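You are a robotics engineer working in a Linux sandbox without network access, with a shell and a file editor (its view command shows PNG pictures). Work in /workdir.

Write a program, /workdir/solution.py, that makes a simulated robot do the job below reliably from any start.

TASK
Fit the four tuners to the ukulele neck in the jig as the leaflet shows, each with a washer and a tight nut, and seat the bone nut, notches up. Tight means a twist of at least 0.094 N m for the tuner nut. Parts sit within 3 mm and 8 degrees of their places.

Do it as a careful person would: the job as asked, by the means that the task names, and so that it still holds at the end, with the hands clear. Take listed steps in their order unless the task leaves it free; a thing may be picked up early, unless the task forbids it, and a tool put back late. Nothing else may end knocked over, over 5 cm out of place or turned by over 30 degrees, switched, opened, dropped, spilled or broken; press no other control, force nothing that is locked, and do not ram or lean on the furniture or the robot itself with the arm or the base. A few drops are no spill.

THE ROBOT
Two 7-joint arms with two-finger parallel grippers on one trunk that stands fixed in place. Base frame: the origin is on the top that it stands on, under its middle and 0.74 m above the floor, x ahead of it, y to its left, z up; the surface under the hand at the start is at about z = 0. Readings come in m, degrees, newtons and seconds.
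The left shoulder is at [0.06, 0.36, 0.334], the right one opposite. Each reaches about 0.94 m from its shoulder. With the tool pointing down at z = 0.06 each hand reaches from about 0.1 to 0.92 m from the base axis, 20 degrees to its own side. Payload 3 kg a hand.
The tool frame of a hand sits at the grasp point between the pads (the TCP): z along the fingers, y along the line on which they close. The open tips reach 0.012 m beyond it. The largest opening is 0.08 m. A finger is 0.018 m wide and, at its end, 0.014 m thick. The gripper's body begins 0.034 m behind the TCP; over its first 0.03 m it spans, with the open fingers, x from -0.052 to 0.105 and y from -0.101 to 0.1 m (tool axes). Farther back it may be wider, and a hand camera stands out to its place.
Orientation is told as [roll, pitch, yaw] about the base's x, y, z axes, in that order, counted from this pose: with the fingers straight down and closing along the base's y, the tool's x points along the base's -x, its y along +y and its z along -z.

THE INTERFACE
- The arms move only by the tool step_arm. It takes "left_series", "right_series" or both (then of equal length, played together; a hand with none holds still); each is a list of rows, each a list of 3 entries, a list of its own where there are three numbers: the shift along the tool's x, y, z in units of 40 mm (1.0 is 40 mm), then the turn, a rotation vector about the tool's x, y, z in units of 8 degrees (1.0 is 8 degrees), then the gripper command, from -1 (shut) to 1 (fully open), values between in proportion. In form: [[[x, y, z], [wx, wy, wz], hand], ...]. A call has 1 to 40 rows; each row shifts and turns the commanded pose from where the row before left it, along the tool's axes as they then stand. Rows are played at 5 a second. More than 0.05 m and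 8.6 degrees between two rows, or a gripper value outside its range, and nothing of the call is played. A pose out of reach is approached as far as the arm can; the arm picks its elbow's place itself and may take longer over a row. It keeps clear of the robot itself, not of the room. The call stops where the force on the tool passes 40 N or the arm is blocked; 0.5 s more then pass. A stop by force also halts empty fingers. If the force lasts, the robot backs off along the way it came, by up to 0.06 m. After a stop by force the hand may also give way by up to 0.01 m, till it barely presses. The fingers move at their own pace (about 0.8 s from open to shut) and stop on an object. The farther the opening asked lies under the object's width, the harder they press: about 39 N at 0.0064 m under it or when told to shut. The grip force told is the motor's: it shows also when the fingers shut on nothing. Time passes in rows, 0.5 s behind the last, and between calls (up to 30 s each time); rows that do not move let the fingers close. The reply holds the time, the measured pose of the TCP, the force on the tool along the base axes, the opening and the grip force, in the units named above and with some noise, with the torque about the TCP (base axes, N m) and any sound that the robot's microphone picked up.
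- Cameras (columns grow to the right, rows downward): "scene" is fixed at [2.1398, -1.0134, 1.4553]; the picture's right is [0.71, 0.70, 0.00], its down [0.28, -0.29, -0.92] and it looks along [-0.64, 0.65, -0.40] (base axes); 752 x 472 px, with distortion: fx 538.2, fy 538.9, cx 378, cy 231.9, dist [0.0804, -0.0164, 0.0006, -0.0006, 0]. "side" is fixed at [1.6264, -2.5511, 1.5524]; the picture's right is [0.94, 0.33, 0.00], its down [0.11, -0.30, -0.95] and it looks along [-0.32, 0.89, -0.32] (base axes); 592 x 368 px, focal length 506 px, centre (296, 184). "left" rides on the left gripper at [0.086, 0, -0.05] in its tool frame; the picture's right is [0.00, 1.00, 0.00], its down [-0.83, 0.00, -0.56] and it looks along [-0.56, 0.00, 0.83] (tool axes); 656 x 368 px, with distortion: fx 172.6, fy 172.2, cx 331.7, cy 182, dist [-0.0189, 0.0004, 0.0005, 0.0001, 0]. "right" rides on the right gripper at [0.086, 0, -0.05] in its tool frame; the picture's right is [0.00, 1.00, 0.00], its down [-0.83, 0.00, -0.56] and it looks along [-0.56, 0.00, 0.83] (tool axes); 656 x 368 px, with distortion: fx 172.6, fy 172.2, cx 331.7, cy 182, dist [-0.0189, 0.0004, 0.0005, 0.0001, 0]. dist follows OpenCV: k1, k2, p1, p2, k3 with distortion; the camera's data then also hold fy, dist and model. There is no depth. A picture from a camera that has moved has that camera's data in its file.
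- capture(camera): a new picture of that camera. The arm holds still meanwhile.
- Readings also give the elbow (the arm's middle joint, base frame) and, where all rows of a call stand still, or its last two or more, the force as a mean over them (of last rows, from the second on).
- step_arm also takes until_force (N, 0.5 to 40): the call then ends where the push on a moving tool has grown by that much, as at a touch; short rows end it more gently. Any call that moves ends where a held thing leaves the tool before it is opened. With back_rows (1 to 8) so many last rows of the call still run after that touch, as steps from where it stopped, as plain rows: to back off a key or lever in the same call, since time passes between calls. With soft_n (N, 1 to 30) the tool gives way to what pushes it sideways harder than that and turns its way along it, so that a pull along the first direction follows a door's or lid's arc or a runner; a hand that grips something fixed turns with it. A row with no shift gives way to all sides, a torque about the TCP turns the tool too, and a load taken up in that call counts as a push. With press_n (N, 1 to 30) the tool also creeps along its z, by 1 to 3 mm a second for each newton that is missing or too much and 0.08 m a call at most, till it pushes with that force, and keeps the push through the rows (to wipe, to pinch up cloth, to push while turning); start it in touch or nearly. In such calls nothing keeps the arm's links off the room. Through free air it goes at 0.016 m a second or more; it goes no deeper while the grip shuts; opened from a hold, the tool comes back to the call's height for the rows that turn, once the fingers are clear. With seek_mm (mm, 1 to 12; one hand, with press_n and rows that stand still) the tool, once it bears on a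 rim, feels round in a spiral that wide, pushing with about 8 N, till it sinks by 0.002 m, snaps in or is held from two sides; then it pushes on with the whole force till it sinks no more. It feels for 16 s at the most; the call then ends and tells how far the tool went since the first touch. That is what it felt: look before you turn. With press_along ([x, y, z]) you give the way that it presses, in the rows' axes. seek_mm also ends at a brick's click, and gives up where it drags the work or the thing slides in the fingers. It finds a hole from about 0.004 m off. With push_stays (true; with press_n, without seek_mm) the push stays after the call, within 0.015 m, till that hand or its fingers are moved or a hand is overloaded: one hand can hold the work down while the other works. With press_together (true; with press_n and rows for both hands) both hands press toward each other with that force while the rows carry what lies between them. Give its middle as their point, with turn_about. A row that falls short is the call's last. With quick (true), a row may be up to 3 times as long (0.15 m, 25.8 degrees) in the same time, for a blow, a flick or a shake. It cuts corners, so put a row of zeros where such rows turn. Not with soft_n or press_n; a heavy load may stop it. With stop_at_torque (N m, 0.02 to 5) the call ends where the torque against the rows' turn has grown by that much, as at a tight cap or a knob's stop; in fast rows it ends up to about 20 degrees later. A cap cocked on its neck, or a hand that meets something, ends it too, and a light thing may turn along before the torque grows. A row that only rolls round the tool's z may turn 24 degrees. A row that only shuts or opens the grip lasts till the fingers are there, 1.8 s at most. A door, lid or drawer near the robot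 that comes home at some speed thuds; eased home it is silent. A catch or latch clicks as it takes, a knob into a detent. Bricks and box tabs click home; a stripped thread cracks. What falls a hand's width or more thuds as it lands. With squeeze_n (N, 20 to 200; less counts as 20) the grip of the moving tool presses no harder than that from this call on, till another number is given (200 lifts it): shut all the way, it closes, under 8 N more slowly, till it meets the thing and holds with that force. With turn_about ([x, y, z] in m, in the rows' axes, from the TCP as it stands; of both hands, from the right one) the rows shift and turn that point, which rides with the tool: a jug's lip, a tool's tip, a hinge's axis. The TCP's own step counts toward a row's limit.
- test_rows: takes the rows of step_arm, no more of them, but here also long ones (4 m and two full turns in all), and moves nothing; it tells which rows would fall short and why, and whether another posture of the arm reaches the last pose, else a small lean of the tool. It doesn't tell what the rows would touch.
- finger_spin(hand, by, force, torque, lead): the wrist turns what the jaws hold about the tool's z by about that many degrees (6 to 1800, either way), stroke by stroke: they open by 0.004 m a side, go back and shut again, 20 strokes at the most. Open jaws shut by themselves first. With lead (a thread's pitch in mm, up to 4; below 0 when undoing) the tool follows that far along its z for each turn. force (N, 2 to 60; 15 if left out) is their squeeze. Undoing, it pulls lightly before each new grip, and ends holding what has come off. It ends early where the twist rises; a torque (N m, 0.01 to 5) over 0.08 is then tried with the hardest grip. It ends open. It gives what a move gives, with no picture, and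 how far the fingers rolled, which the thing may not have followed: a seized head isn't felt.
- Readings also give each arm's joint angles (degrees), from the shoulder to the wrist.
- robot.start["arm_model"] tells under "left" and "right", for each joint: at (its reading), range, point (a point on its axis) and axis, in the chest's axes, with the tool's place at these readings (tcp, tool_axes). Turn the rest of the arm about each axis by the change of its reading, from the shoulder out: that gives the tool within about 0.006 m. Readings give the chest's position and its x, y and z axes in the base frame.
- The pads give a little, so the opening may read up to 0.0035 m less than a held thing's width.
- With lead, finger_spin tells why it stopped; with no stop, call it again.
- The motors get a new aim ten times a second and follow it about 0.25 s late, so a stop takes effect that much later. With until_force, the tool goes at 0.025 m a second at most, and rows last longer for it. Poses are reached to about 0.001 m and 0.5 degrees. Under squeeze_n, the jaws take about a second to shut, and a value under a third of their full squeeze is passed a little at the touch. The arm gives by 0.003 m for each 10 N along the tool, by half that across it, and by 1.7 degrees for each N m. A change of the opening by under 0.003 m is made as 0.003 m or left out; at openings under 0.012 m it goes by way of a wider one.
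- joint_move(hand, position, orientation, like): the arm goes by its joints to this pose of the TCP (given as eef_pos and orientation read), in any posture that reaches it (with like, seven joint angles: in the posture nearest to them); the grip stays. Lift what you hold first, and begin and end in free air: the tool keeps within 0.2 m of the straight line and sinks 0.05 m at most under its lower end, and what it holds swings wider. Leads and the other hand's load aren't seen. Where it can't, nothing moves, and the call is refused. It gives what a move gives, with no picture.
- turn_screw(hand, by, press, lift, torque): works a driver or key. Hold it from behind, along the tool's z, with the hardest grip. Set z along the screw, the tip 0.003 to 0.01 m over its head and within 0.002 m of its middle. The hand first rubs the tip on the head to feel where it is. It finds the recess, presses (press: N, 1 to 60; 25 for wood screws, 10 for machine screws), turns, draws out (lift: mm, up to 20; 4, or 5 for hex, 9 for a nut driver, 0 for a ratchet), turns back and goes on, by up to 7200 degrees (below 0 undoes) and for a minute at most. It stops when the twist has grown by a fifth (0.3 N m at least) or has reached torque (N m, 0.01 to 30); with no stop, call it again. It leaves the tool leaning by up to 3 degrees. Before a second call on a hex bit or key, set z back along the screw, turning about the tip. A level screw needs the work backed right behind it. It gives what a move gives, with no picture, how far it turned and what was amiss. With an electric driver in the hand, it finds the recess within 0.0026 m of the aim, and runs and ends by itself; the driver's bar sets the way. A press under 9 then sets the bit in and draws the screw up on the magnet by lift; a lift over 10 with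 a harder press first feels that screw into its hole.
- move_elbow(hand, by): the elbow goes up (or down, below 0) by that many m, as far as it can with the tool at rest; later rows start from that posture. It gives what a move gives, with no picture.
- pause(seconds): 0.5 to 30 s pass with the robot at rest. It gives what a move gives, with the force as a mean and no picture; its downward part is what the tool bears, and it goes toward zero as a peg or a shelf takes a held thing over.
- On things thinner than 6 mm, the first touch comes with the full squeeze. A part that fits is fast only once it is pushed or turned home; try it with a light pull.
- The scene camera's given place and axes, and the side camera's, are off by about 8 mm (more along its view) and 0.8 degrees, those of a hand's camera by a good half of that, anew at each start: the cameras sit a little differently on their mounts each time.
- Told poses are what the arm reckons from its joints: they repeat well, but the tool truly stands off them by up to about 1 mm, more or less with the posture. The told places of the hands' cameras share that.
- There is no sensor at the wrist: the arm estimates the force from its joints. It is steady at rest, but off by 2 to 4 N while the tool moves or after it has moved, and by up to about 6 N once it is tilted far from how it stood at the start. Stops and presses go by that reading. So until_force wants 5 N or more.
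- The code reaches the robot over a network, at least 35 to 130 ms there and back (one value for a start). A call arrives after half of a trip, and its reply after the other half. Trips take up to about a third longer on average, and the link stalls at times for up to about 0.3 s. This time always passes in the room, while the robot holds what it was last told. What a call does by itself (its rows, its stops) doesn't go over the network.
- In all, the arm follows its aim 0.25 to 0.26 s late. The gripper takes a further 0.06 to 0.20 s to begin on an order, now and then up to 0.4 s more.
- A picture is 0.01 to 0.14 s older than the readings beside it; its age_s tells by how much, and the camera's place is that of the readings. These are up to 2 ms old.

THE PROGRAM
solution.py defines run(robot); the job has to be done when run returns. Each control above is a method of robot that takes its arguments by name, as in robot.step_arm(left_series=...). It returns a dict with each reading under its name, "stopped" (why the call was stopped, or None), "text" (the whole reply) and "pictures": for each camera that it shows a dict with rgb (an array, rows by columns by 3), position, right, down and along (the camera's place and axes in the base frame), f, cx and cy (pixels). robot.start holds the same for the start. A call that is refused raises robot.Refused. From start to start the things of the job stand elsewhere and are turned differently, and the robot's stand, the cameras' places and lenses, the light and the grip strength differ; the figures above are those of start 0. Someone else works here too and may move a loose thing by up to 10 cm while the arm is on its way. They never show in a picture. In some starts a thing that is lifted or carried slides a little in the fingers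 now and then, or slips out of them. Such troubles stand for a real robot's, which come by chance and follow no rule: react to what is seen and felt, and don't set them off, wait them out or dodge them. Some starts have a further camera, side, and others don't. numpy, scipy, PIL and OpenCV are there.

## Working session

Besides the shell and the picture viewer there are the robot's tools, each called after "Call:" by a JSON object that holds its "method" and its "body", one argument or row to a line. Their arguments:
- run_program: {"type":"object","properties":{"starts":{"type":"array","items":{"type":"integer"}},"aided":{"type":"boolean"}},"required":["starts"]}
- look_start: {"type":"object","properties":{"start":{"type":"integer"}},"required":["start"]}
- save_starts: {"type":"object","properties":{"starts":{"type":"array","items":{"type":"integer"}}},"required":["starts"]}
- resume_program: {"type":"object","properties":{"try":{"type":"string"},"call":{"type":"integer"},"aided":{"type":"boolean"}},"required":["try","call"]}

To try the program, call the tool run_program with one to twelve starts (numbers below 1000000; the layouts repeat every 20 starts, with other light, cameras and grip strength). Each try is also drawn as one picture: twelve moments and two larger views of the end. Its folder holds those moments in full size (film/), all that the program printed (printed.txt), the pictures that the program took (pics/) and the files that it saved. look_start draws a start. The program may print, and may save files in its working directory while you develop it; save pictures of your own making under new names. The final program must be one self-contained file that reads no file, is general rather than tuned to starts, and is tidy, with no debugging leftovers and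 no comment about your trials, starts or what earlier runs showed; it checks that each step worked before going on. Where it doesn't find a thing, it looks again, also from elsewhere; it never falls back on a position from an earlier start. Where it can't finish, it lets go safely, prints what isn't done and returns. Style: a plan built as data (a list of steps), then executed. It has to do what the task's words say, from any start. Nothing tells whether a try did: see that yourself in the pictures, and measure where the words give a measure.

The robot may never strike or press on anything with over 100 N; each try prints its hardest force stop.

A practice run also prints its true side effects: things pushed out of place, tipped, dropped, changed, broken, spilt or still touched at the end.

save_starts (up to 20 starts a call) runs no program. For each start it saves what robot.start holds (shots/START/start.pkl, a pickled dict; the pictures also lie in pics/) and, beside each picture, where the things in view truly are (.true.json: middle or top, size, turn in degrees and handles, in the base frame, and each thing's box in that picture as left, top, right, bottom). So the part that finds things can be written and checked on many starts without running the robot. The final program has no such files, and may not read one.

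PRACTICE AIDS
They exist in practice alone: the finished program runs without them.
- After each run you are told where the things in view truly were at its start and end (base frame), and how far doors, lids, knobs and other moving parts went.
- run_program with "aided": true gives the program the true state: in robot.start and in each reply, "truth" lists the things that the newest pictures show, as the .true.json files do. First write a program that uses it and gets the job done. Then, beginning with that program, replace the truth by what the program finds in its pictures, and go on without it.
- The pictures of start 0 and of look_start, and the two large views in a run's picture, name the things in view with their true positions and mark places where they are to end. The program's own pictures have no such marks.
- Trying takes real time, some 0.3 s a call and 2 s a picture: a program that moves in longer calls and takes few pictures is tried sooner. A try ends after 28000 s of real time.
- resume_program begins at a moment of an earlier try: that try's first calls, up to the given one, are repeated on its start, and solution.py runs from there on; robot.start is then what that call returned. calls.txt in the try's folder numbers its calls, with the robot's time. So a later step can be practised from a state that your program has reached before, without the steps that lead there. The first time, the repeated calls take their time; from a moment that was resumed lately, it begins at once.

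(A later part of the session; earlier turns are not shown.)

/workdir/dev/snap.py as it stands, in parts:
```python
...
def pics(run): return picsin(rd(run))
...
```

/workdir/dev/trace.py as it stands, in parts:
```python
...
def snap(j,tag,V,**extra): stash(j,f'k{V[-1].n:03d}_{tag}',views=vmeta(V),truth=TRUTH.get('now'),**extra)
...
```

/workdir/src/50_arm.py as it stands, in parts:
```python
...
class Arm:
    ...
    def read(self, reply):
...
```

Call:
{"method": "run_program", "body": {
  "starts": [9,11,14,16,17,20,21,23,30,32,35,39],
  "aided": true
}}

```text
start 9: the program ran to its end; ended at 488 s after 431 calls; force stops 0; side effects: none; picture: runs/040_start9/film.png
truly, at the start (base frame, m): ukulele tuner middle [0.603, -0.347, 0.032], turned 127.0 degrees; ukulele tuner middle [0.497, -0.444, 0.012], turned -59.0 degrees; ukulele tuner middle [0.375, -0.45, 0.022], turned -86.0 degrees; ukulele tuner middle [0.5, -0.28, 0.032], turned 79.0 degrees; ukulele neck middle [0.59, -0.038, 0.038], turned 90.0 degrees; brass tuner washer middle [0.425, 0.218, 0.019], turned 90.0 degrees; brass tuner washer middle [0.425, 0.264, 0.019], turned 90.0 degrees; brass tuner washer middle [0.379, 0.218, 0.019], turned 90.0 degrees; brass tuner washer middle [0.379, 0.264, 0.019], turned 90.0 degrees; white bone nut middle [0.608, 0.204, 0.015], turned 167.0 degrees; tuner nut middle [0.413, 0.271, 0.013], turned 148.0 degrees; tuner nut middle [0.464, 0.302, 0.013], turned 50.0 degrees; tuner nut middle [0.631, 0.312, 0.013], turned -111.0 degrees; tuner nut middle [0.382, 0.353, 0.003], turned 38.0 degrees; maple neck jig middle [0.425, -0.04, 0.033], turned 90.0 degrees; ukulele board middle [0.495, -0.04, 0.024], turned 90.0 degrees
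truly, at the end (base frame, m): ukulele tuner middle [0.457, -0.165, 0.069], turned 89.0 degrees; ukulele tuner middle [0.457, -0.211, 0.069], turned 90.0 degrees; ukulele tuner middle [0.393, -0.212, 0.069], turned 91.0 degrees; ukulele tuner middle [0.393, -0.165, 0.069], turned 90.0 degrees; ukulele neck middle [0.425, -0.037, 0.05], turned 90.0 degrees; brass tuner washer middle [0.425, 0.218, 0.019], turned 90.0 degrees; brass tuner washer middle [0.444, -0.213, 0.073], turned 7.0 degrees; brass tuner washer middle [0.379, 0.218, 0.019], turned 90.0 degrees; brass tuner washer middle [0.534, 0.236, 0.011], turned 81.0 degrees; tuner nut middle [0.413, 0.271, 0.013], turned 148.0 degrees; tuner nut middle [0.464, 0.302, 0.013], turned 50.0 degrees; tuner nut middle [0.631, 0.312, 0.013], turned -111.0 degrees; tuner nut middle [0.382, 0.353, 0.003], turned 38.0 degrees
truly, parts that move: brown carton left bottom flap turns from 90 (shut) to 0 (open) degrees: -1.1 at the start, -1.1 to -1.1 on the way, -1.1 at the end; brown carton right bottom flap turns from 90 (shut) to 0 (open) degrees: 1 at the start, 1 to 1 on the way, 1 at the end
put on washer 2: the left arm was stopped on its way
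put on washer 2: there is no clear spot to put the part down
put on washer 2: there is no clear spot to put the part down
put on washer 2: there is no clear spot to put the part down
put on washer 2: there is no clear spot to put the part down
put on washer 2: there is no clear spot to put the part down
Not done: put on washer 2; put on washer 3; put on washer 4; screw on and tighten nut 1; screw on and tighten nut 2; screw on and tighten nut 3; screw on and tighten nut 4; seat the bone nut
let go: there is no clear spot to put the part down
let go: there is no clear spot to put the part down
let go: there is no clear spot to put the part down
let go: there is no clear spot to put the part down
let go: there is no clear spot to put the part down
let go: there is no clear spot to put the part down

start 11: the program ran to its end; ended at 4586 s after 3998 calls; force stops 0; side effects: none; picture: runs/040_start11/film.png
truly, at the start (base frame, m): ukulele tuner middle [0.414, -0.236, 0.032], turned 2.0 degrees; ukulele tuner middle [0.348, -0.395, 0.022], turned -51.0 degrees; ukulele tuner middle [0.46, -0.372, 0.025], turned -39.0 degrees; ukulele tuner middle [0.458, -0.299, 0.032], turned -109.0 degrees; ukulele neck middle [0.54, 0.012, 0.038], turned 90.0 degrees; brass tuner washer middle [0.375, 0.268, 0.019], turned 90.0 degrees; brass tuner washer middle [0.375, 0.314, 0.019], turned 90.0 degrees; brass tuner washer middle [0.329, 0.268, 0.019], turned 90.0 degrees; brass tuner washer middle [0.329, 0.314, 0.019], turned 90.0 degrees; white bone nut middle [0.414, 0.341, 0.015], turned 180.0 degrees; tuner nut middle [0.362, 0.379, 0.003], turned 146.0 degrees; tuner nut middle [0.579, 0.297, 0.013], turned 81.0 degrees; tuner nut middle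 [0.489, 0.376, 0.007], turned 164.0 degrees; tuner nut middle [0.587, 0.341, 0.013], turned 126.0 degrees; ukulele board middle [0.445, 0.01, 0.024], turned 90.0 degrees; maple neck jig middle [0.375, 0.01, 0.033], turned 90.0 degrees
truly, at the end (base frame, m): ukulele tuner middle [0.408, -0.115, 0.069], turned 89.0 degrees; ukulele tuner middle [0.408, -0.162, 0.069], turned 88.0 degrees; ukulele tuner middle [0.343, -0.161, 0.069], turned 88.0 degrees; ukulele tuner middle [0.343, -0.115, 0.069], turned 87.0 degrees; ukulele neck middle [0.376, 0.012, 0.05], turned 90.0 degrees; tuner nut middle [0.356, -0.117, 0.077], turned 94.0 degrees; tuner nut middle [0.394, -0.163, 0.077], turned 33.0 degrees; tuner nut middle [0.356, -0.163, 0.077], turned 5.0 degrees
truly, parts that move: brown carton right bottom flap turns from 90 (shut) to 0 (open) degrees: 1 at the start, 1 to 1 on the way, 1 at the end; brown carton left bottom flap turns from 90 (shut) to 0 (open) degrees: -1.1 at the start, -1.1 to -1.1 on the way, -1.1 at the end
put in tuner 4: the right arm was stopped on its way
put on washer 3: the jaws met something on their way down
put on washer 4: the jaws met something on their way down
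screw on and tighten nut 3: the jaws did not close on the part
screw on and tighten nut 3: the jaws did not close on the part
screw on and tighten nut 3: the left arm was stopped on its way
screw on and tighten nut 4: there is no room to take hold of the part
screw on and tighten nut 4: no loose nut was found
screw on and tighten nut 4: no loose nut was found
screw on and tighten nut 4: no loose nut was found
screw on and tighten nut 4: the jaws did not close on the part
screw on and tighten nut 4: the jaws did not close on the part
Not done: screw on and tighten nut 4; seat the bone nut

start 14: the program ran to its end; ended at 1941 s after 1289 calls; force stops 0; side effects: none; picture: runs/040_start14/film.png
truly, at the start (base frame, m): ukulele tuner middle [0.49, -0.39, 0.007], turned 88.0 degrees; ukulele tuner middle [0.454, -0.235, 0.032], turned -74.0 degrees; ukulele tuner middle [0.564, -0.314, 0.032], turned -116.0 degrees; ukulele tuner middle [0.38, -0.328, 0.032], turned 118.0 degrees; ukulele neck middle [0.59, 0.012, 0.038], turned 90.0 degrees; brass tuner washer middle [0.425, 0.268, 0.019], turned 90.0 degrees; brass tuner washer middle [0.425, 0.314, 0.019], turned 90.0 degrees; brass tuner washer middle [0.379, 0.268, 0.019], turned 90.0 degrees; brass tuner washer middle [0.379, 0.314, 0.019], turned 90.0 degrees; white bone nut middle [0.583, 0.336, 0.015], turned -87.0 degrees; tuner nut middle [0.496, 0.379, 0.003], turned -171.0 degrees; tuner nut middle [0.595, 0.368, 0.013], turned 123.0 degrees; ukulele board middle [0.495, 0.01, 0.024], turned 90.0 degrees; maple neck jig middle [0.425, 0.01, 0.033], turned 90.0 degrees; ukulele leaflet middle [0.215, 0.036, 0.133], turned 88.0 degrees
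truly, at the end (base frame, m): ukulele tuner middle [0.46, -0.162, 0.069], turned 88.0 degrees; ukulele tuner middle [0.46, -0.116, 0.069], turned 88.0 degrees; ukulele tuner middle [0.396, -0.115, 0.069], turned 88.0 degrees; ukulele tuner middle [0.396, -0.161, 0.069], turned 88.0 degrees; ukulele neck middle [0.428, 0.012, 0.05], turned 90.0 degrees; brass tuner washer middle [0.447, -0.117, 0.073], turned 81.0 degrees; brass tuner washer middle [0.409, -0.117, 0.073], turned -175.0 degrees; brass tuner washer middle [0.447, -0.163, 0.073], turned 174.0 degrees; brass tuner washer middle [0.409, -0.163, 0.073], turned 97.0 degrees; white bone nut middle [0.428, -0.079, 0.078], turned 90.0 degrees; tuner nut middle [0.447, -0.117, 0.077], turned 93.0 degrees; tuner nut middle [0.447, -0.163, 0.077], turned -28.0 degrees; tuner nut middle [0.409, -0.117, 0.077], turned 154.0 degrees; tuner nut middle [0.409, -0.163, 0.077], turned 94.0 degrees
truly, parts that move: brown carton left bottom flap turns from 90 (shut) to 0 (open) degrees: -1.1 at the start, -1.1 to -1.1 on the way, -1.1 at the end; brown carton right bottom flap turns from 90 (shut) to 0 (open) degrees: 1 at the start, 1 to 1 on the way, 1 at the end
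put in tuner 4: the right arm was stopped on its way
put in tuner 4: the right arm was stopped on its way
put on washer 1: the left arm was stopped on its way
put on washer 1: the jaws did not close on the part
put on washer 1: the left arm was stopped on its way
put on washer 2: the left arm was stopped on its way
The tuners, washers, nuts and the bone nut are fitted.

start 16: the program ran to its end; ended at 1579 s after 834 calls; force stops 0; side effects: none; picture: runs/040_start16/film.png
truly, at the start (base frame, m): ukulele tuner middle [0.468, -0.252, 0.032], turned -12.0 degrees; ukulele tuner middle [0.347, -0.377, 0.022], turned 148.0 degrees; ukulele tuner middle [0.4, -0.237, 0.032], turned 119.0 degrees; ukulele tuner middle [0.478, -0.396, 0.012], turned -110.0 degrees; ukulele neck middle [0.572, -0.092, 0.04], turned -91.0 degrees; brass tuner washer middle [0.425, 0.268, 0.019], turned 90.0 degrees; brass tuner washer middle [0.425, 0.314, 0.019], turned 90.0 degrees; brass tuner washer middle [0.379, 0.268, 0.019], turned 90.0 degrees; brass tuner washer middle [0.379, 0.314, 0.019], turned 90.0 degrees; white bone nut middle [0.623, 0.323, 0.015], turned 2.0 degrees; tuner nut middle [0.64, 0.258, 0.013], turned -5.0 degrees; tuner nut middle [0.394, 0.301, 0.013], turned -13.0 degrees; tuner nut middle [0.518, 0.335, 0.013], turned 131.0 degrees; tuner nut middle [0.45, 0.295, 0.013], turned 161.0 degrees; maple neck jig middle [0.425, 0.01, 0.033], turned 90.0 degrees; ukulele board middle [0.495, 0.01, 0.024], turned 90.0 degrees
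truly, at the end (base frame, m): ukulele tuner middle [0.456, -0.116, 0.069], turned 87.0 degrees; ukulele tuner middle [0.456, -0.161, 0.069], turned 87.0 degrees; ukulele tuner middle [0.391, -0.114, 0.069], turned 87.0 degrees; ukulele tuner middle [0.391, -0.16, 0.069], turned 87.0 degrees; ukulele neck middle [0.424, 0.014, 0.05], turned 90.0 degrees; brass tuner washer middle [0.404, -0.162, 0.073], turned 59.0 degrees; brass tuner washer middle [0.442, -0.116, 0.073], turned 101.0 degrees; brass tuner washer middle [0.442, -0.162, 0.073], turned 102.0 degrees; brass tuner washer middle [0.405, -0.116, 0.073], turned 41.0 degrees; white bone nut middle [0.424, -0.077, 0.078], turned -90.0 degrees; tuner nut middle [0.404, -0.162, 0.077], turned -87.0 degrees; tuner nut middle [0.443, -0.117, 0.077], turned -89.0 degrees; tuner nut middle [0.405, -0.116, 0.077], turned 33.0 degrees; tuner nut middle [0.442, -0.163, 0.077], turned 151.0 degrees
The tuners, washers, nuts and the bone nut are fitted.

start 17: the program ran to its end; ended at 2687 s after 1699 calls; force stops 0; side effects: none; picture: runs/040_start17/film.png
truly, at the start (base frame, m): ukulele tuner middle [0.445, -0.205, 0.032], turned 154.0 degrees; ukulele tuner middle [0.36, -0.286, 0.012], turned -65.0 degrees; ukulele tuner middle [0.575, -0.142, 0.032], turned -169.0 degrees; ukulele tuner middle [0.338, -0.195, 0.032], turned 165.0 degrees; ukulele neck middle [0.605, 0.178, 0.038], turned 92.0 degrees; brass tuner washer middle [0.425, 0.368, 0.019], turned 90.0 degrees; brass tuner washer middle [0.425, 0.414, 0.019], turned 90.0 degrees; brass tuner washer middle [0.379, 0.368, 0.019], turned 90.0 degrees; brass tuner washer middle [0.379, 0.414, 0.019], turned 90.0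 degrees; white bone nut middle [0.659, 0.472, 0.003], turned 10.0 degrees; tuner nut middle [0.318, 0.437, 0.003], turned -25.0 degrees; tuner nut middle [0.52, 0.484, 0.003], turned -33.0 degrees; tuner nut middle [0.425, 0.426, 0.013], turned -161.0 degrees; tuner nut middle [0.49, 0.376, 0.013], turned -115.0 degrees; ukulele board middle [0.495, 0.11, 0.024], turned 90.0 degrees; maple neck jig middle [0.425, 0.11, 0.033], turned 90.0 degrees
truly, at the end (base frame, m): ukulele tuner middle [0.457, -0.017, 0.069], turned 87.0 degrees; ukulele tuner middle [0.457, -0.063, 0.069], turned 88.0 degrees; ukulele tuner middle [0.393, -0.015, 0.069], turned 87.0 degrees; ukulele tuner middle [0.392, -0.061, 0.069], turned 87.0 degrees; ukulele neck middle [0.425, 0.111, 0.05], turned 90.0 degrees; brass tuner washer middle [0.601, 0.239, 0.011], turned -52.0 degrees; white bone nut middle [0.494, -0.347, 0.003], turned -130.0 degrees; tuner nut middle [0.444, -0.064, 0.077], turned -145.0 degrees; tuner nut middle [0.444, -0.018, 0.077], turned 90.0 degrees; tuner nut middle [0.406, -0.018, 0.077], turned 156.0 degrees; tuner nut middle [0.406, -0.064, 0.075], turned 66.0 degrees
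truly, parts that move: brown carton right bottom flap turns from 90 (shut) to 0 (open) degrees: 1 at the start, 1 to 1 on the way, 1 at the end
put on washer 1: the left arm was stopped on its way
put on washer 4: the jaws did not close on the part
put on washer 4: no loose washer was found
seat the bone nut: there is no room to take hold of the part
seat the bone nut: there is no room to take hold of the part
seat the bone nut: there is no room to take hold of the part
seat the bone nut: there is no room to take hold of the part
seat the bone nut: the bone nut could not be set up for fitting
seat the bone nut: the bone nut could not be set up for fitting
Not done: seat the bone nut

start 20: the program ran to its end; ended at 649 s after 554 calls; force stops 0; side effects: uk jig was pushed out of place; uk washer2 is still touched; picture: runs/040_start20/film.png
truly, at the start (base frame, m): ukulele tuner middle [0.54, -0.286, 0.032], turned -97.0 degrees; ukulele tuner middle [0.374, -0.408, 0.027], turned 167.0 degrees; ukulele tuner middle [0.327, -0.306, 0.032], turned 10.0 degrees; ukulele tuner middle [0.532, -0.384, 0.032], turned -155.0 degrees; ukulele neck middle [0.54, -0.038, 0.038], turned 90.0 degrees; brass tuner washer middle [0.375, 0.218, 0.019], turned 90.0 degrees; brass tuner washer middle [0.375, 0.264, 0.019], turned 90.0 degrees; white bone nut middle [0.462, 0.306, 0.015], turned 114.0 degrees; tuner nut middle [0.39, 0.262, 0.013], turned -144.0 degrees; tuner nut middle [0.449, 0.212, 0.013], turned 171.0 degrees; tuner nut middle [0.587, 0.224, 0.013], turned 150.0 degrees; tuner nut middle [0.574, 0.317, 0.013], turned 43.0 degrees; maple neck jig middle [0.375, -0.04, 0.033], turned 90.0 degrees; ukulele board middle [0.445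, -0.04, 0.024], turned 90.0 degrees
truly, at the end (base frame, m): ukulele tuner middle [0.43, -0.157, 0.044], turned 115.0 degrees; ukulele tuner middle [0.404, -0.272, 0.069], turned 85.0 degrees; ukulele tuner middle [0.34, -0.267, 0.069], turned 85.0 degrees; ukulele tuner middle [0.343, -0.221, 0.069], turned 86.0 degrees; ukulele neck middle [0.402, -0.034, 0.043], turned 89.0 degrees; brass tuner washer middle [0.426, -0.194, 0.069], turned 32.0 degrees; brass tuner washer middle [0.484, 0.519, 0.253], turned 67.0 degrees; brass tuner washer middle [0.391, -0.191, 0.069], turned 56.0 degrees; white bone nut middle [0.462, 0.306, 0.015], turned 114.0 degrees
truly, parts that move: brown carton left bottom flap turns from 90 (shut) to 0 (open) degrees: -1.1 at the start, -1.1 to -1.1 on the way, -1.1 at the end; brown carton right bottom flap turns from 90 (shut) to 0 (open) degrees: 1 at the start, 1 to 1 on the way, 1 at the end
put in tuner 2: the right arm was stopped on its way
put on washer 3: the part has slipped out of the jaws
put on washer 3: the jig is not where it was
put on washer 3: there is no clear spot to put the part down
put on washer 3: there is no clear spot to put the part down
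put on washer 3: there is no clear spot to put the part down
put on washer 3: there is no clear spot to put the part down
Not done: put on washer 3; put on washer 4; screw on and tighten nut 1; screw on and tighten nut 2; screw on and tighten nut 3; screw on and tighten nut 4; seat the bone nut
let go: there is no clear spot to put the part down
let go: there is no clear spot to put the part down
let go: there is no clear spot to put the part down
let go: there is no clear spot to put the part down
let go: there is no clear spot to put the part down
let go: there is no clear spot to put the part down

start 21: the program ran to its end; ended at 1470 s after 717 calls; force stops 0; side effects: none; picture: runs/040_start21/film.png
truly, at the start (base frame, m): ukulele tuner middle [0.474, -0.295, 0.022], turned 32.0 degrees; ukulele tuner middle [0.562, -0.237, 0.032], turned 65.0 degrees; ukulele tuner middle [0.499, -0.192, 0.032], turned -84.0 degrees; ukulele tuner middle [0.33, -0.15, 0.032], turned 108.0 degrees; ukulele neck middle [0.61, 0.012, 0.035], turned -96.0 degrees; brass tuner washer middle [0.425, 0.368, 0.019], turned 90.0 degrees; brass tuner washer middle [0.425, 0.414, 0.019], turned 90.0 degrees; brass tuner washer middle [0.379, 0.368, 0.019], turned 90.0 degrees; brass tuner washer middle [0.379, 0.414, 0.019], turned 90.0 degrees; white bone nut middle [0.541, 0.465, 0.015], turned 145.0 degrees; tuner nut middle [0.557, 0.425, 0.013], turned 172.0 degrees; tuner nut middle [0.577, 0.502, 0.003], turned 18.0 degrees; tuner nut middle [0.447, 0.432, 0.013], turned -110.0 degrees; tuner nut middle [0.637, 0.447, 0.013], turned 27.0 degrees; ukulele board middle [0.495, 0.11, 0.024], turned 90.0 degrees; maple neck jig middle [0.425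, 0.11, 0.033], turned 90.0 degrees
truly, at the end (base frame, m): ukulele tuner middle [0.459, -0.061, 0.069], turned 88.0 degrees; ukulele tuner middle [0.459, -0.016, 0.069], turned 88.0 degrees; ukulele tuner middle [0.395, -0.015, 0.069], turned 88.0 degrees; ukulele tuner middle [0.395, -0.061, 0.069], turned 88.0 degrees; ukulele neck middle [0.428, 0.113, 0.05], turned 90.0 degrees; brass tuner washer middle [0.408, -0.016, 0.073], turned 107.0 degrees; brass tuner washer middle [0.408, -0.063, 0.073], turned 104.0 degrees; brass tuner washer middle [0.446, -0.016, 0.073], turned 111.0 degrees; brass tuner washer middle [0.446, -0.062, 0.073], turned 17.0 degrees; white bone nut middle [0.426, 0.022, 0.078], turned 90.0 degrees; tuner nut middle [0.446, -0.063, 0.077], turned 94.0 degrees; tuner nut middle [0.408, -0.017, 0.077], turned -26.0 degrees; tuner nut middle [0.408, -0.063, 0.077], turned 95.0 degrees; tuner nut middle [0.446, -0.017, 0.077], turned -27.0 degrees
truly, parts that move: brown carton left bottom flap turns from 90 (shut) to 0 (open) degrees: -1.1 at the start, -1.1 to -1.1 on the way, -1.1 at the end; brown carton right bottom flap turns from 90 (shut) to 0 (open) degrees: 1 at the start, 1 to 1 on the way, 1 at the end
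The tuners, washers, nuts and the bone nut are fitted.

start 23: the program ran to its end; ended at 1377 s after 721 calls; force stops 0; side effects: none; picture: runs/040_start23/film.png
truly, at the start (base frame, m): ukulele tuner middle [0.584, -0.31, 0.032], turned -36.0 degrees; ukulele tuner middle [0.327, -0.39, 0.027], turned 42.0 degrees; ukulele tuner middle [0.509, -0.365, 0.032], turned 82.0 degrees; ukulele tuner middle [0.453, -0.375, 0.032], turned 174.0 degrees; ukulele neck middle [0.59, -0.038, 0.038], turned 90.0 degrees; brass tuner washer middle [0.425, 0.218, 0.019], turned 90.0 degrees; brass tuner washer middle [0.425, 0.264, 0.019], turned 90.0 degrees; brass tuner washer middle [0.379, 0.218, 0.019], turned 90.0 degrees; brass tuner washer middle [0.379, 0.264, 0.019], turned 90.0 degrees; white bone nut middle [0.486, 0.326, 0.005], turned 90.0 degrees; tuner nut middle [0.317, 0.266, 0.003], turned 155.0 degrees; tuner nut middle [0.339, 0.326, 0.008], turned -177.0 degrees; tuner nut middle [0.619, 0.258, 0.013], turned 58.0 degrees; maple neck jig middle [0.425, -0.04, 0.033], turned 90.0 degrees; ukulele board middle [0.495, -0.04, 0.024], turned 90.0 degrees
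truly, at the end (base frame, m): ukulele tuner middle [0.458, -0.166, 0.069], turned 89.0 degrees; ukulele tuner middle [0.458, -0.212, 0.069], turned 87.0 degrees; ukulele tuner middle [0.394, -0.211, 0.069], turned 88.0 degrees; ukulele tuner middle [0.393, -0.166, 0.069], turned 91.0 degrees; ukulele neck middle [0.426, -0.038, 0.05], turned 90.0 degrees; brass tuner washer middle [0.407, -0.168, 0.073], turned 72.0 degrees; white bone nut middle [0.486, 0.326, 0.005], turned 90.0 degrees; tuner nut middle [0.445, -0.167, 0.077], turned 27.0 degrees; tuner nut middle [0.445, -0.213, 0.077], turned -30.0 degrees; tuner nut middle [0.34, 0.327, 0.007], turned -178.0 degrees; tuner nut middle [0.407, -0.213, 0.077], turned 34.0 degrees
truly, parts that move: brown carton left bottom flap turns from 90 (shut) to 0 (open) degrees: -1.1 at the start, -1.1 to -1.1 on the way, -1.1 at the end; brown carton right bottom flap turns from 90 (shut) to 0 (open) degrees: 1 at the start, 1 to 1 on the way, 1 at the end
screw on and tighten nut 4: there is no room to take hold of the part
screw on and tighten nut 4: there is no room to take hold of the part
screw on and tighten nut 4: there is no room to take hold of the part
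screw on and tighten nut 4: there is no room to take hold of the part
screw on and tighten nut 4: there is no room to take hold of the part
screw on and tighten nut 4: there is no room to take hold of the part
Not done: screw on and tighten nut 4; seat the bone nut

start 30: the program ran to its end; ended at 2181 s after 1158 calls; force stops 0; side effects: none; picture: runs/040_start30/film.png
truly, at the start (base frame, m): ukulele tuner middle [0.277, -0.334, 0.027], turned 43.0 degrees; ukulele tuner middle [0.491, -0.286, 0.032], turned -22.0 degrees; ukulele tuner middle [0.502, -0.374, 0.032], turned -102.0 degrees; ukulele tuner middle [0.367, -0.347, 0.032], turned 9.0 degrees; ukulele neck middle [0.54, -0.038, 0.038], turned 90.0 degrees; brass tuner washer middle [0.375, 0.218, 0.019], turned 90.0 degrees; brass tuner washer middle [0.375, 0.264, 0.019], turned 90.0 degrees; white bone nut middle [0.507, 0.354, 0.005], turned -49.0 degrees; tuner nut middle [0.375, 0.237, 0.013], turned 125.0 degrees; tuner nut middle [0.444, 0.335, 0.003], turned -96.0 degrees; tuner nut middle [0.513, 0.235, 0.013], turned 174.0 degrees; ukulele board middle [0.445, -0.04, 0.024], turned 90.0 degrees; maple neck jig middle [0.375, -0.04, 0.033], turned 90.0 degrees; ukulele leaflet middle [0.169, 0.032, 0.133], turned 91.0 degrees
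truly, at the end (base frame, m): ukulele tuner middle [0.406, -0.212, 0.069], turned 88.0 degrees; ukulele tuner middle [0.406, -0.166, 0.069], turned 87.0 degrees; ukulele tuner middle [0.341, -0.164, 0.069], turned 87.0 degrees; ukulele tuner middle [0.341, -0.21, 0.069], turned 87.0 degrees; ukulele neck middle [0.374, -0.037, 0.05], turned 90.0 degrees; brass tuner washer middle [0.355, -0.166, 0.073], turned 73.0 degrees; brass tuner washer middle [0.354, -0.213, 0.073], turned 54.0 degrees; brass tuner washer middle [0.393, -0.167, 0.073], turned -10.0 degrees; brass tuner washer middle [0.392, -0.213, 0.073], turned 35.0 degrees; white bone nut middle [0.374, -0.128, 0.078], turned 90.0 degrees; tuner nut middle [0.392, -0.213, 0.077], turned 96.0 degrees; tuner nut middle [0.393, -0.167, 0.077], turned -155.0 degrees; tuner nut middle [0.354, -0.213, 0.077], turned 64.0 degrees; tuner nut middle [0.355, -0.167, 0.077], turned -60.0 degrees
truly, parts that move: brown carton left bottom flap turns from 90 (shut) to 0 (open) degrees: -1.1 at the start, -1.1 to -1.1 on the way, -1.1 at the end; brown carton right bottom flap turns from 90 (shut) to 0 (open) degrees: 1 at the start, 1 to 1 on the way, 1 at the end; brown carton front bottom flap turns from 90 (shut) to 0 (open) degrees: 0.2 at the start, 0.2 to 0.2 on the way, 0.2 at the end
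put on washer 4: the right arm was stopped on its way
put on washer 4: no loose washer was found
put on washer 4: the part did not come up with the jaws
screw on and tighten nut 2: the left arm was stopped on its way
The tuners, washers, nuts and the bone nut are fitted.

start 32: the program ran to its end; ended at 1971 s after 1155 calls; force stops 1, the hardest at 40 N; side effects: none; picture: runs/040_start32/film.png
truly, at the start (base frame, m): ukulele tuner middle [0.513, -0.332, 0.022], turned 112.0 degrees; ukulele tuner middle [0.441, -0.311, 0.026], turned 112.0 degrees; ukulele tuner middle [0.374, -0.317, 0.026], turned 145.0 degrees; ukulele tuner middle [0.334, -0.201, 0.032], turned -127.0 degrees; ukulele neck middle [0.573, -0.033, 0.038], turned 91.0 degrees; brass tuner washer middle [0.375, 0.318, 0.019], turned 90.0 degrees; brass tuner washer middle [0.375, 0.364, 0.019], turned 90.0 degrees; brass tuner washer middle [0.329, 0.318, 0.019], turned 90.0 degrees; brass tuner washer middle [0.329, 0.364, 0.019], turned 90.0 degrees; white bone nut middle [0.298, 0.361, 0.015], turned -24.0 degrees; tuner nut middle [0.427, 0.428, 0.003], turned 164.0 degrees; tuner nut middle [0.355, 0.43, 0.003], turned -119.0 degrees; tuner nut middle [0.594, 0.319, 0.013], turned 85.0 degrees; tuner nut middle [0.447, 0.316, 0.013], turned -161.0 degrees; ukulele board middle [0.445, 0.06, 0.024], turned 90.0 degrees; maple neck jig middle [0.375, 0.06, 0.033], turned 90.0 degrees
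truly, at the end (base frame, m): ukulele tuner middle [0.407, -0.066, 0.069], turned 90.0 degrees; ukulele tuner middle [0.407, -0.112, 0.069], turned 87.0 degrees; ukulele tuner middle [0.343, -0.111, 0.069], turned 87.0 degrees; ukulele tuner middle [0.343, -0.065, 0.069], turned 88.0 degrees; ukulele neck middle [0.376, 0.062, 0.05], turned 90.0 degrees; brass tuner washer middle [0.356, -0.067, 0.073], turned 77.0 degrees; brass tuner washer middle [0.393, -0.113, 0.073], turned 46.0 degrees; brass tuner washer middle [0.394, -0.067, 0.073], turned 104.0 degrees; brass tuner washer middle [0.355, -0.113, 0.073], turned 17.0 degrees; white bone nut middle [0.375, -0.028, 0.078], turned 90.0 degrees; tuner nut middle [0.356, -0.067, 0.077], turned 155.0 degrees; tuner nut middle [0.393, -0.067, 0.077], turned -84.0 degrees; tuner nut middle [0.394, -0.113, 0.077], turned 34.0 degrees; tuner nut middle [0.356, -0.113, 0.077], turned -146.0 degrees
truly, parts that move: brown carton left bottom flap turns from 90 (shut) to 0 (open) degrees: -1.1 at the start, -1.1 to -1.1 on the way, -1.1 at the end; brown carton right bottom flap turns from 90 (shut) to 0 (open) degrees: 1 at the start, 1 to 1 on the way, 1 at the end
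screw on and tighten nut 1: the jaws did not close on the part
screw on and tighten nut 3: the jaws did not close on the part
screw on and tighten nut 3: no loose nut was found
The tuners, washers, nuts and the bone nut are fitted.

start 35: the program ran to its end; ended at 1543 s after 744 calls; force stops 0; side effects: none; picture: runs/040_start35/film.png
truly, at the start (base frame, m): ukulele tuner middle [0.53, -0.361, 0.032], turned 165.0 degrees; ukulele tuner middle [0.606, -0.311, 0.032], turned -25.0 degrees; ukulele tuner middle [0.541, -0.305, 0.032], turned 72.0 degrees; ukulele tuner middle [0.438, -0.447, 0.022], turned 170.0 degrees; ukulele neck middle [0.59, -0.038, 0.038], turned 90.0 degrees; brass tuner washer middle [0.425, 0.218, 0.019], turned 90.0 degrees; brass tuner washer middle [0.425, 0.264, 0.019], turned 90.0 degrees; brass tuner washer middle [0.379, 0.218, 0.019], turned 90.0 degrees; brass tuner washer middle [0.379, 0.264, 0.019], turned 90.0 degrees; tuner nut middle [0.595, 0.307, 0.013], turned 85.0 degrees; tuner nut middle [0.552, 0.286, 0.013], turned 31.0 degrees; tuner nut middle [0.624, 0.301, 0.013], turned -94.0 degrees; tuner nut middle [0.393, 0.23, 0.013], turned -76.0 degrees; maple neck jig middle [0.425, -0.04, 0.033], turned 90.0 degrees; ukulele board middle [0.495, -0.04, 0.024], turned 90.0 degrees
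truly, at the end (base frame, m): ukulele tuner middle [0.459, -0.166, 0.069], turned 88.0 degrees; ukulele tuner middle [0.459, -0.212, 0.069], turned 88.0 degrees; ukulele tuner middle [0.394, -0.165, 0.069], turned 88.0 degrees; ukulele tuner middle [0.394, -0.211, 0.069], turned 88.0 degrees; ukulele neck middle [0.427, -0.038, 0.05], turned 90.0 degrees; brass tuner washer middle [0.408, -0.167, 0.073], turned 47.0 degrees; brass tuner washer middle [0.408, -0.213, 0.073], turned 59.0 degrees; brass tuner washer middle [0.446, -0.167, 0.073], turned -12.0 degrees; brass tuner washer middle [0.446, -0.213, 0.073], turned 41.0 degrees; white bone nut middle [0.427, -0.129, 0.078], turned -90.0 degrees; tuner nut middle [0.408, -0.213, 0.077], turned -27.0 degrees; tuner nut middle [0.446, -0.213, 0.077], turned -27.0 degrees; tuner nut middle [0.408, -0.167, 0.077], turned -147.0 degrees; tuner nut middle [0.446, -0.167, 0.077], turned -87.0 degrees
truly, parts that move: brown carton left bottom flap turns from 90 (shut) to 0 (open) degrees: -1.1 at the start, -1.1 to -1.1 on the way, -1.1 at the end; brown carton right bottom flap turns from 90 (shut) to 0 (open) degrees: 1 at the start, 1 to 1 on the way, 1 at the end
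put on washer 4: the left arm was stopped on its way
The tuners, washers, nuts and the bone nut are fitted.

start 39: the program ran to its end; ended at 1533 s after 797 calls; force stops 0; side effects: none; picture: runs/040_start39/film.png
truly, at the start (base frame, m): ukulele tuner middle [0.466, -0.29, 0.032], turned 36.0 degrees; ukulele tuner middle [0.529, -0.268, 0.032], turned 100.0 degrees; ukulele tuner middle [0.386, -0.341, 0.032], turned -45.0 degrees; ukulele tuner middle [0.45, -0.4, 0.022], turned 95.0 degrees; ukulele neck middle [0.59, 0.012, 0.038], turned 90.0 degrees; brass tuner washer middle [0.425, 0.268, 0.019], turned 90.0 degrees; brass tuner washer middle [0.425, 0.314, 0.019], turned 90.0 degrees; brass tuner washer middle [0.379, 0.268, 0.019], turned 90.0 degrees; brass tuner washer middle [0.379, 0.314, 0.019], turned 90.0 degrees; white bone nut middle [0.638, 0.298, 0.015], turned -45.0 degrees; tuner nut middle [0.457, 0.407, 0.003], turned -110.0 degrees; tuner nut middle [0.599, 0.261, 0.013], turned 59.0 degrees; tuner nut middle [0.633, 0.395, 0.003], turned -154.0 degrees; tuner nut middle [0.424, 0.341, 0.013], turned -112.0 degrees; ukulele board middle [0.495, 0.01, 0.024], turned 90.0 degrees; maple neck jig middle [0.425, 0.01, 0.033], turned 90.0 degrees
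truly, at the end (base frame, m): ukulele tuner middle [0.457, -0.115, 0.069], turned 88.0 degrees; ukulele tuner middle [0.457, -0.162, 0.069], turned 87.0 degrees; ukulele tuner middle [0.392, -0.114, 0.069], turned 89.0 degrees; ukulele tuner middle [0.392, -0.16, 0.069], turned 87.0 degrees; ukulele neck middle [0.425, 0.013, 0.05], turned 90.0 degrees; brass tuner washer middle [0.443, -0.117, 0.073], turned 53.0 degrees; brass tuner washer middle [0.405, -0.162, 0.073], turned 45.0 degrees; brass tuner washer middle [0.405, -0.117, 0.073], turned 100.0 degrees; brass tuner washer middle [0.443, -0.163, 0.073], turned 41.0 degrees; white bone nut middle [0.425, -0.078, 0.078], turned -91.0 degrees; tuner nut middle [0.444, -0.116, 0.077], turned 94.0 degrees; tuner nut middle [0.405, -0.116, 0.077], turned -25.0 degrees; tuner nut middle [0.405, -0.163, 0.077], turned 155.0 degrees; tuner nut middle [0.443, -0.163, 0.077], turned -147.0 degrees
truly, parts that move: brown carton left bottom flap turns from 90 (shut) to 0 (open) degrees: -1.1 at the start, -1.1 to -1.1 on the way, -1.1 at the end; brown carton right bottom flap turns from 90 (shut) to 0 (open) degrees: 1 at the start, 1 to 1 on the way, 1 at the end; brown carton front bottom flap turns from 90 (shut) to 0 (open) degrees: 0.2 at the start, 0.2 to 0.2 on the way, 0.2 at the end
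screw on and tighten nut 3: the left arm was stopped on its way
The tuners, washers, nuts and the bone nut are fitted.
```

```bash
cd /workdir; sed -n '/== 12/,$p' runs/040_start9/log.txt | head -24 | cut -c1-150; echo; sed -n '/== 10/,$p' runs/040_start20/log.txt | grep -v "look .* \(nut\|washer\) (.* 1[08]\.0)" | head -52 | cut -c1-150
```

```text
== 12 put on washer 2 call 397 real 513
  look 104 washer (-46.9 303.5 18.0) y-7 t0 s0.79 true+0.5 moved 0.2
  look 104 washer (-46.9 257.6 18.0) y-11 t0 s0.72 true+0.5 moved 0.4
  look 104 nut (-13.2 310.5 10.0) y-3 t0 s0.76 true+0.4 moved 0.2
  hover 105 m0.71 w69 (-0.5 0.0 0.0)
  take left washer True tilt 0 yaw -44 open+14 cost 0 w15.7 miss (0.0 0.0 -0.3)
   STOP 416 step_arm stopped in row 7 (left hand): the held thing left the tool; the commanded pose is now the measured one
!! 416 put on washer 2: the left arm was stopped on its way
!! 418 put on washer 2: there is no clear spot to put the part down
!! 420 put on washer 2: there is no clear spot to put the part down
!! 421 put on washer 2: there is no clear spot to put the part down
!! 422 put on washer 2: there is no clear spot to put the part down
!! 423 put on washer 2: there is no clear spot to put the part down
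!! 423 Not done: put on washer 2; put on washer 3; put on washer 4; screw on and tighten nut 1; screw on and tighten nut 2; screw on and tighten nut 3
== 99 let go call 423 real 541
!! 424 let go: there is no clear spot to put the part down
!! 425 let go: there is no clear spot to put the part down
!! 426 let go: there is no clear spot to put the part down
!! 427 let go: there is no clear spot to put the part down
!! 428 let go: there is no clear spot to put the part down
!! 429 let go: there is no clear spot to put the part down
== 20 move the hands clear call 429 real 546
end real 548 calls 431

== 10 lower the neck over the posts call 302 real 407
  jig 75 3 True (-0.1 0.1) m0.60
  tuners 75 0.47 0.52 0.54 0.52
  neck at 80 (164.6 -0.4 -11.6) (0.0 -0.2 -0.0) corr (-0.1 0.7 -1.1) m0.69
  hover 81 m0.58 w279 (0.2 0.8 0.0)
  take left neck True tilt 0 yaw -90 open+14 cost 0 w39.9 miss (0.7 0.0 -0.2)
  watch 82 head (0.1 0.1 41.5) (0.2 -0.1 -0.0) corr (0.7 0.3 -0.0) m0.62
  watch 83 head (-0.7 -0.2 37.2) (0.2 -0.4 -0.0) corr (-0.4 0.1 -0.1) m0.64
  watch 84 head (-0.7 0.0 35.3) (-0.2 0.1 -0.0) corr (0.1 0.2 -0.0) m0.59
  watch 85 head (-0.1 -0.5 25.2) (0.0 0.6 0.0) corr (0.2 0.0 -0.5) m0.54
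  watch 86 head (-0.6 -1.4 18.3) (-0.1 -0.7 0.2) corr (-0.4 -1.2 4.3) m0.48
  watch 87 head (0.3 0.1 0.3) (0.3 -0.6 -0.2) corr (-0.1 0.2 -5.1) m0.43
  neck at 92 (0.6 0.3 0.0) (-0.0 0.0 0.0) corr (0.2 0.2 -1.6) m0.57
  jig 92 5 True (0.0 0.0) m0.57
  tuners 92 0.41 0.46 0.51 0.50
== 11 put on washer 1 call 373 real 483
  hover 96 m0.55 w66 (-0.4 -0.3 0.0)
  take left washer True tilt 20 yaw -37 open+14 cost 10 w15.8 miss (0.3 0.0 0.8)
  jig 97 1 True (-0.7 0.7) m0.43
  jig 98 2 True (1.1 -0.1) m0.50
   tap (-0.1 -0.2 9.7)
  jig 101 3 True (-0.0 -0.6) m0.61
  look 101 washer (18.1 -173.5 72.0) y-59 t0 s0.43 true+0.4 moved 1.3
== 12 put on washer 2 call 421 real 532
  hover 105 m0.68 w68 (-0.2 -0.5 0.0)
  take left washer True tilt 0 yaw -65 open+14 cost 0 w15.1 miss (0.7 0.0 0.0)
  jig 106 1 True (0.1 0.6) m0.57
  jig 107 2 True (-0.1 -0.3) m0.56
   tap (0.1 -0.2 9.8)
  jig 110 3 True (-0.2 -0.2) m0.60
  look 110 washer (-18.9 -173.4 72.0) y-7 t0 s0.52 true+0.3 moved 0.6
== 13 put on washer 3 call 466 real 576
  hover 114 m0.60 w66 (0.6 0.0 0.0)
  take left washer True tilt 15 yaw -88 open+14 cost 8 w15.6 miss (-0.5 0.0 -0.0)
  hold 115 m0.22 w15.6 true (0.4 -0.8 -1.7) 
  jig 115 1 True (0.3 1.0) m0.47
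  jig 116 2 True (0.6 -0.1) m0.47
   tap (0.2 -0.4 13.7)
!! 498 put on washer 3: the part has slipped out of the jaws
  set aside washer (119.7 225.8 20.5) y68 t15 s0.72 true+377.2
  hover 120 m0.78 w68 (0.3 -0.5 0.0)
  take left washer True tilt 0 yaw -23 open+14 cost 0 w15.1 miss (0.6 0.0 -0.0)
  jig 121 1 False (0.0 0.0) m0.04
  jig 122 2 False (0.0 0.0) m0.05
  jig 125 3 False (0.0 0.0) m0.05
!! 541 put on washer 3: the jig is not where it was
!! 543 put on washer 3: there is no clear spot to put the part down
!! 544 put on washer 3: there is no clear spot to put the part down
!! 545 put on washer 3: there is no clear spot to put the part down
!! 546 put on washer 3: there is no clear spot to put the part down
!! 546 Not done: put on washer 3; put on washer 4; screw on and tighten nut 1; screw on and tighten nut 2; screw on and tighten nut 3; screw on and ti
== 99 let go call 546 real 673
```

```bash
cd /workdir && grep -E '^(41[5-9]|420) ' runs/040_start9/moves.txt | cut -c1-120; echo; grep -E '^(49[5-9]|50[0-9]|54[1-3]) ' runs/040_start20/moves.txt | grep -v capture | sed 's/ j (.*)//' | cut -c1-170; cat > /tmp/t9.py <<'EOF'
exec(open('/workdir/dev/snap.py').read())
P=pics('040_start20'); ims=[cv2.imread(P[i-1])[60:330,150:520] for i in (115,116,121)]
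cv2.imwrite('/workdir/v/a.png',np.hstack(ims))
EOF
rm -f v/a.png; python3 /tmp/t9.py
```

```text
416 step_arm left 7  (541.6 225.2 75.2) (0.2 0.3 -54.2) F (0.0 0.4 0.0) w0.7 j (-33.3 29.4 44.6 134.1 -42.5 31.2 -8.7) s
417 pause right 0 {'seconds': 1} (480.7 -520.5 259.1) (0.3 -0.1 45.2) F (1.0 0.1 1.0) w16.4 j (-21.6 -10.9 0.7 142.5 0.4
418 step_arm left 8 {'until_force': 15} (541.3 225.0 120.0) (0.3 0.2 -54.1) F (0.2 1.8 0.2) w0.7 j (-39.4 22.9 52.4 135.
419 pause right 0 {'seconds': 1} (480.7 -520.5 259.1) (0.3 -0.1 45.2) F (1.1 0.1 1.0) w16.4 j (-21.6 -10.9 0.7 142.5 0.4
420 step_arm left 8 {'until_force': 15} (541.5 224.6 164.8) (0.3 0.2 -54.1) F (-0.3 1.3 -0.1) w0.7 j (-46.6 15.9 61.2 13

496 step_arm left 3  (396.7 -163.6 105.5) (0.1 -15.0 -112.3) F (-0.1 1.3 1.6) w15.6 
497 step_arm left 11 {'until_force': 5} (396.9 -163.9 93.2) (0.1 -15.0 -112.4) F (0.5 2.0 4.7) w7.0: the held thing left the tool; the commanded pose is now the 
498 step_arm left 5 {'until_force': 5} (397.0 -163.9 93.4) (0.5 -15.1 -112.4) F (2.0 1.3 1.8) w6.6: the force on the tool changed by as much as was asked; the c
499 pause right 0 {'seconds': 1} (479.8 -520.2 259.5) (-0.1 -0.1 45.1) F (0.2 0.4 -0.8) w16.8 
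500 step_arm left 8 {'until_force': 15} (396.2 -163.8 137.2) (0.5 -15.1 -112.4) F (-0.1 0.6 -2.9) w6.5 
503 step_arm left 23  (495.6 187.9 44.5) (0.0 0.0 -15.3) F (-0.3 1.7 0.7) w1.2 
504 step_arm left 9 {'until_force': 7} (495.9 187.2 28.6) (0.0 0.1 -14.8) F (-0.1 2.0 2.1) w1.2: the force on the tool changed by as much as was asked; the c
505 step_arm left 4 {'until_force': 7} (495.7 187.3 28.6) (0.0 -0.1 -14.8) F (-0.6 2.1 1.9) w1.2: the force on the tool changed by as much as was asked; the c
506 step_arm left 1 {'squeeze_n': 200} (495.7 187.3 28.5) (0.0 -0.1 -14.8) F (0.1 1.9 0.9) w26.2 
507 step_arm left 6  (495.8 187.8 58.7) (0.0 -0.1 -14.8) F (-0.3 1.5 -0.1) w26.2 
509 step_arm left 8  (360.7 296.6 75.3) (-0.2 0.0 30.2) F (0.0 1.5 0.6) w26.2 
542 pause right 0 {'seconds': 1} (479.8 -520.1 259.4) (-0.1 -0.1 45.1) F (0.3 0.8 -1.2) w16.8 
543 step_arm left 8 {'until_force': 15} (384.1 -276.9 174.0) (0.1 0.1 -44.6) F (-0.4 1.0 -1.5) w15.1 
```

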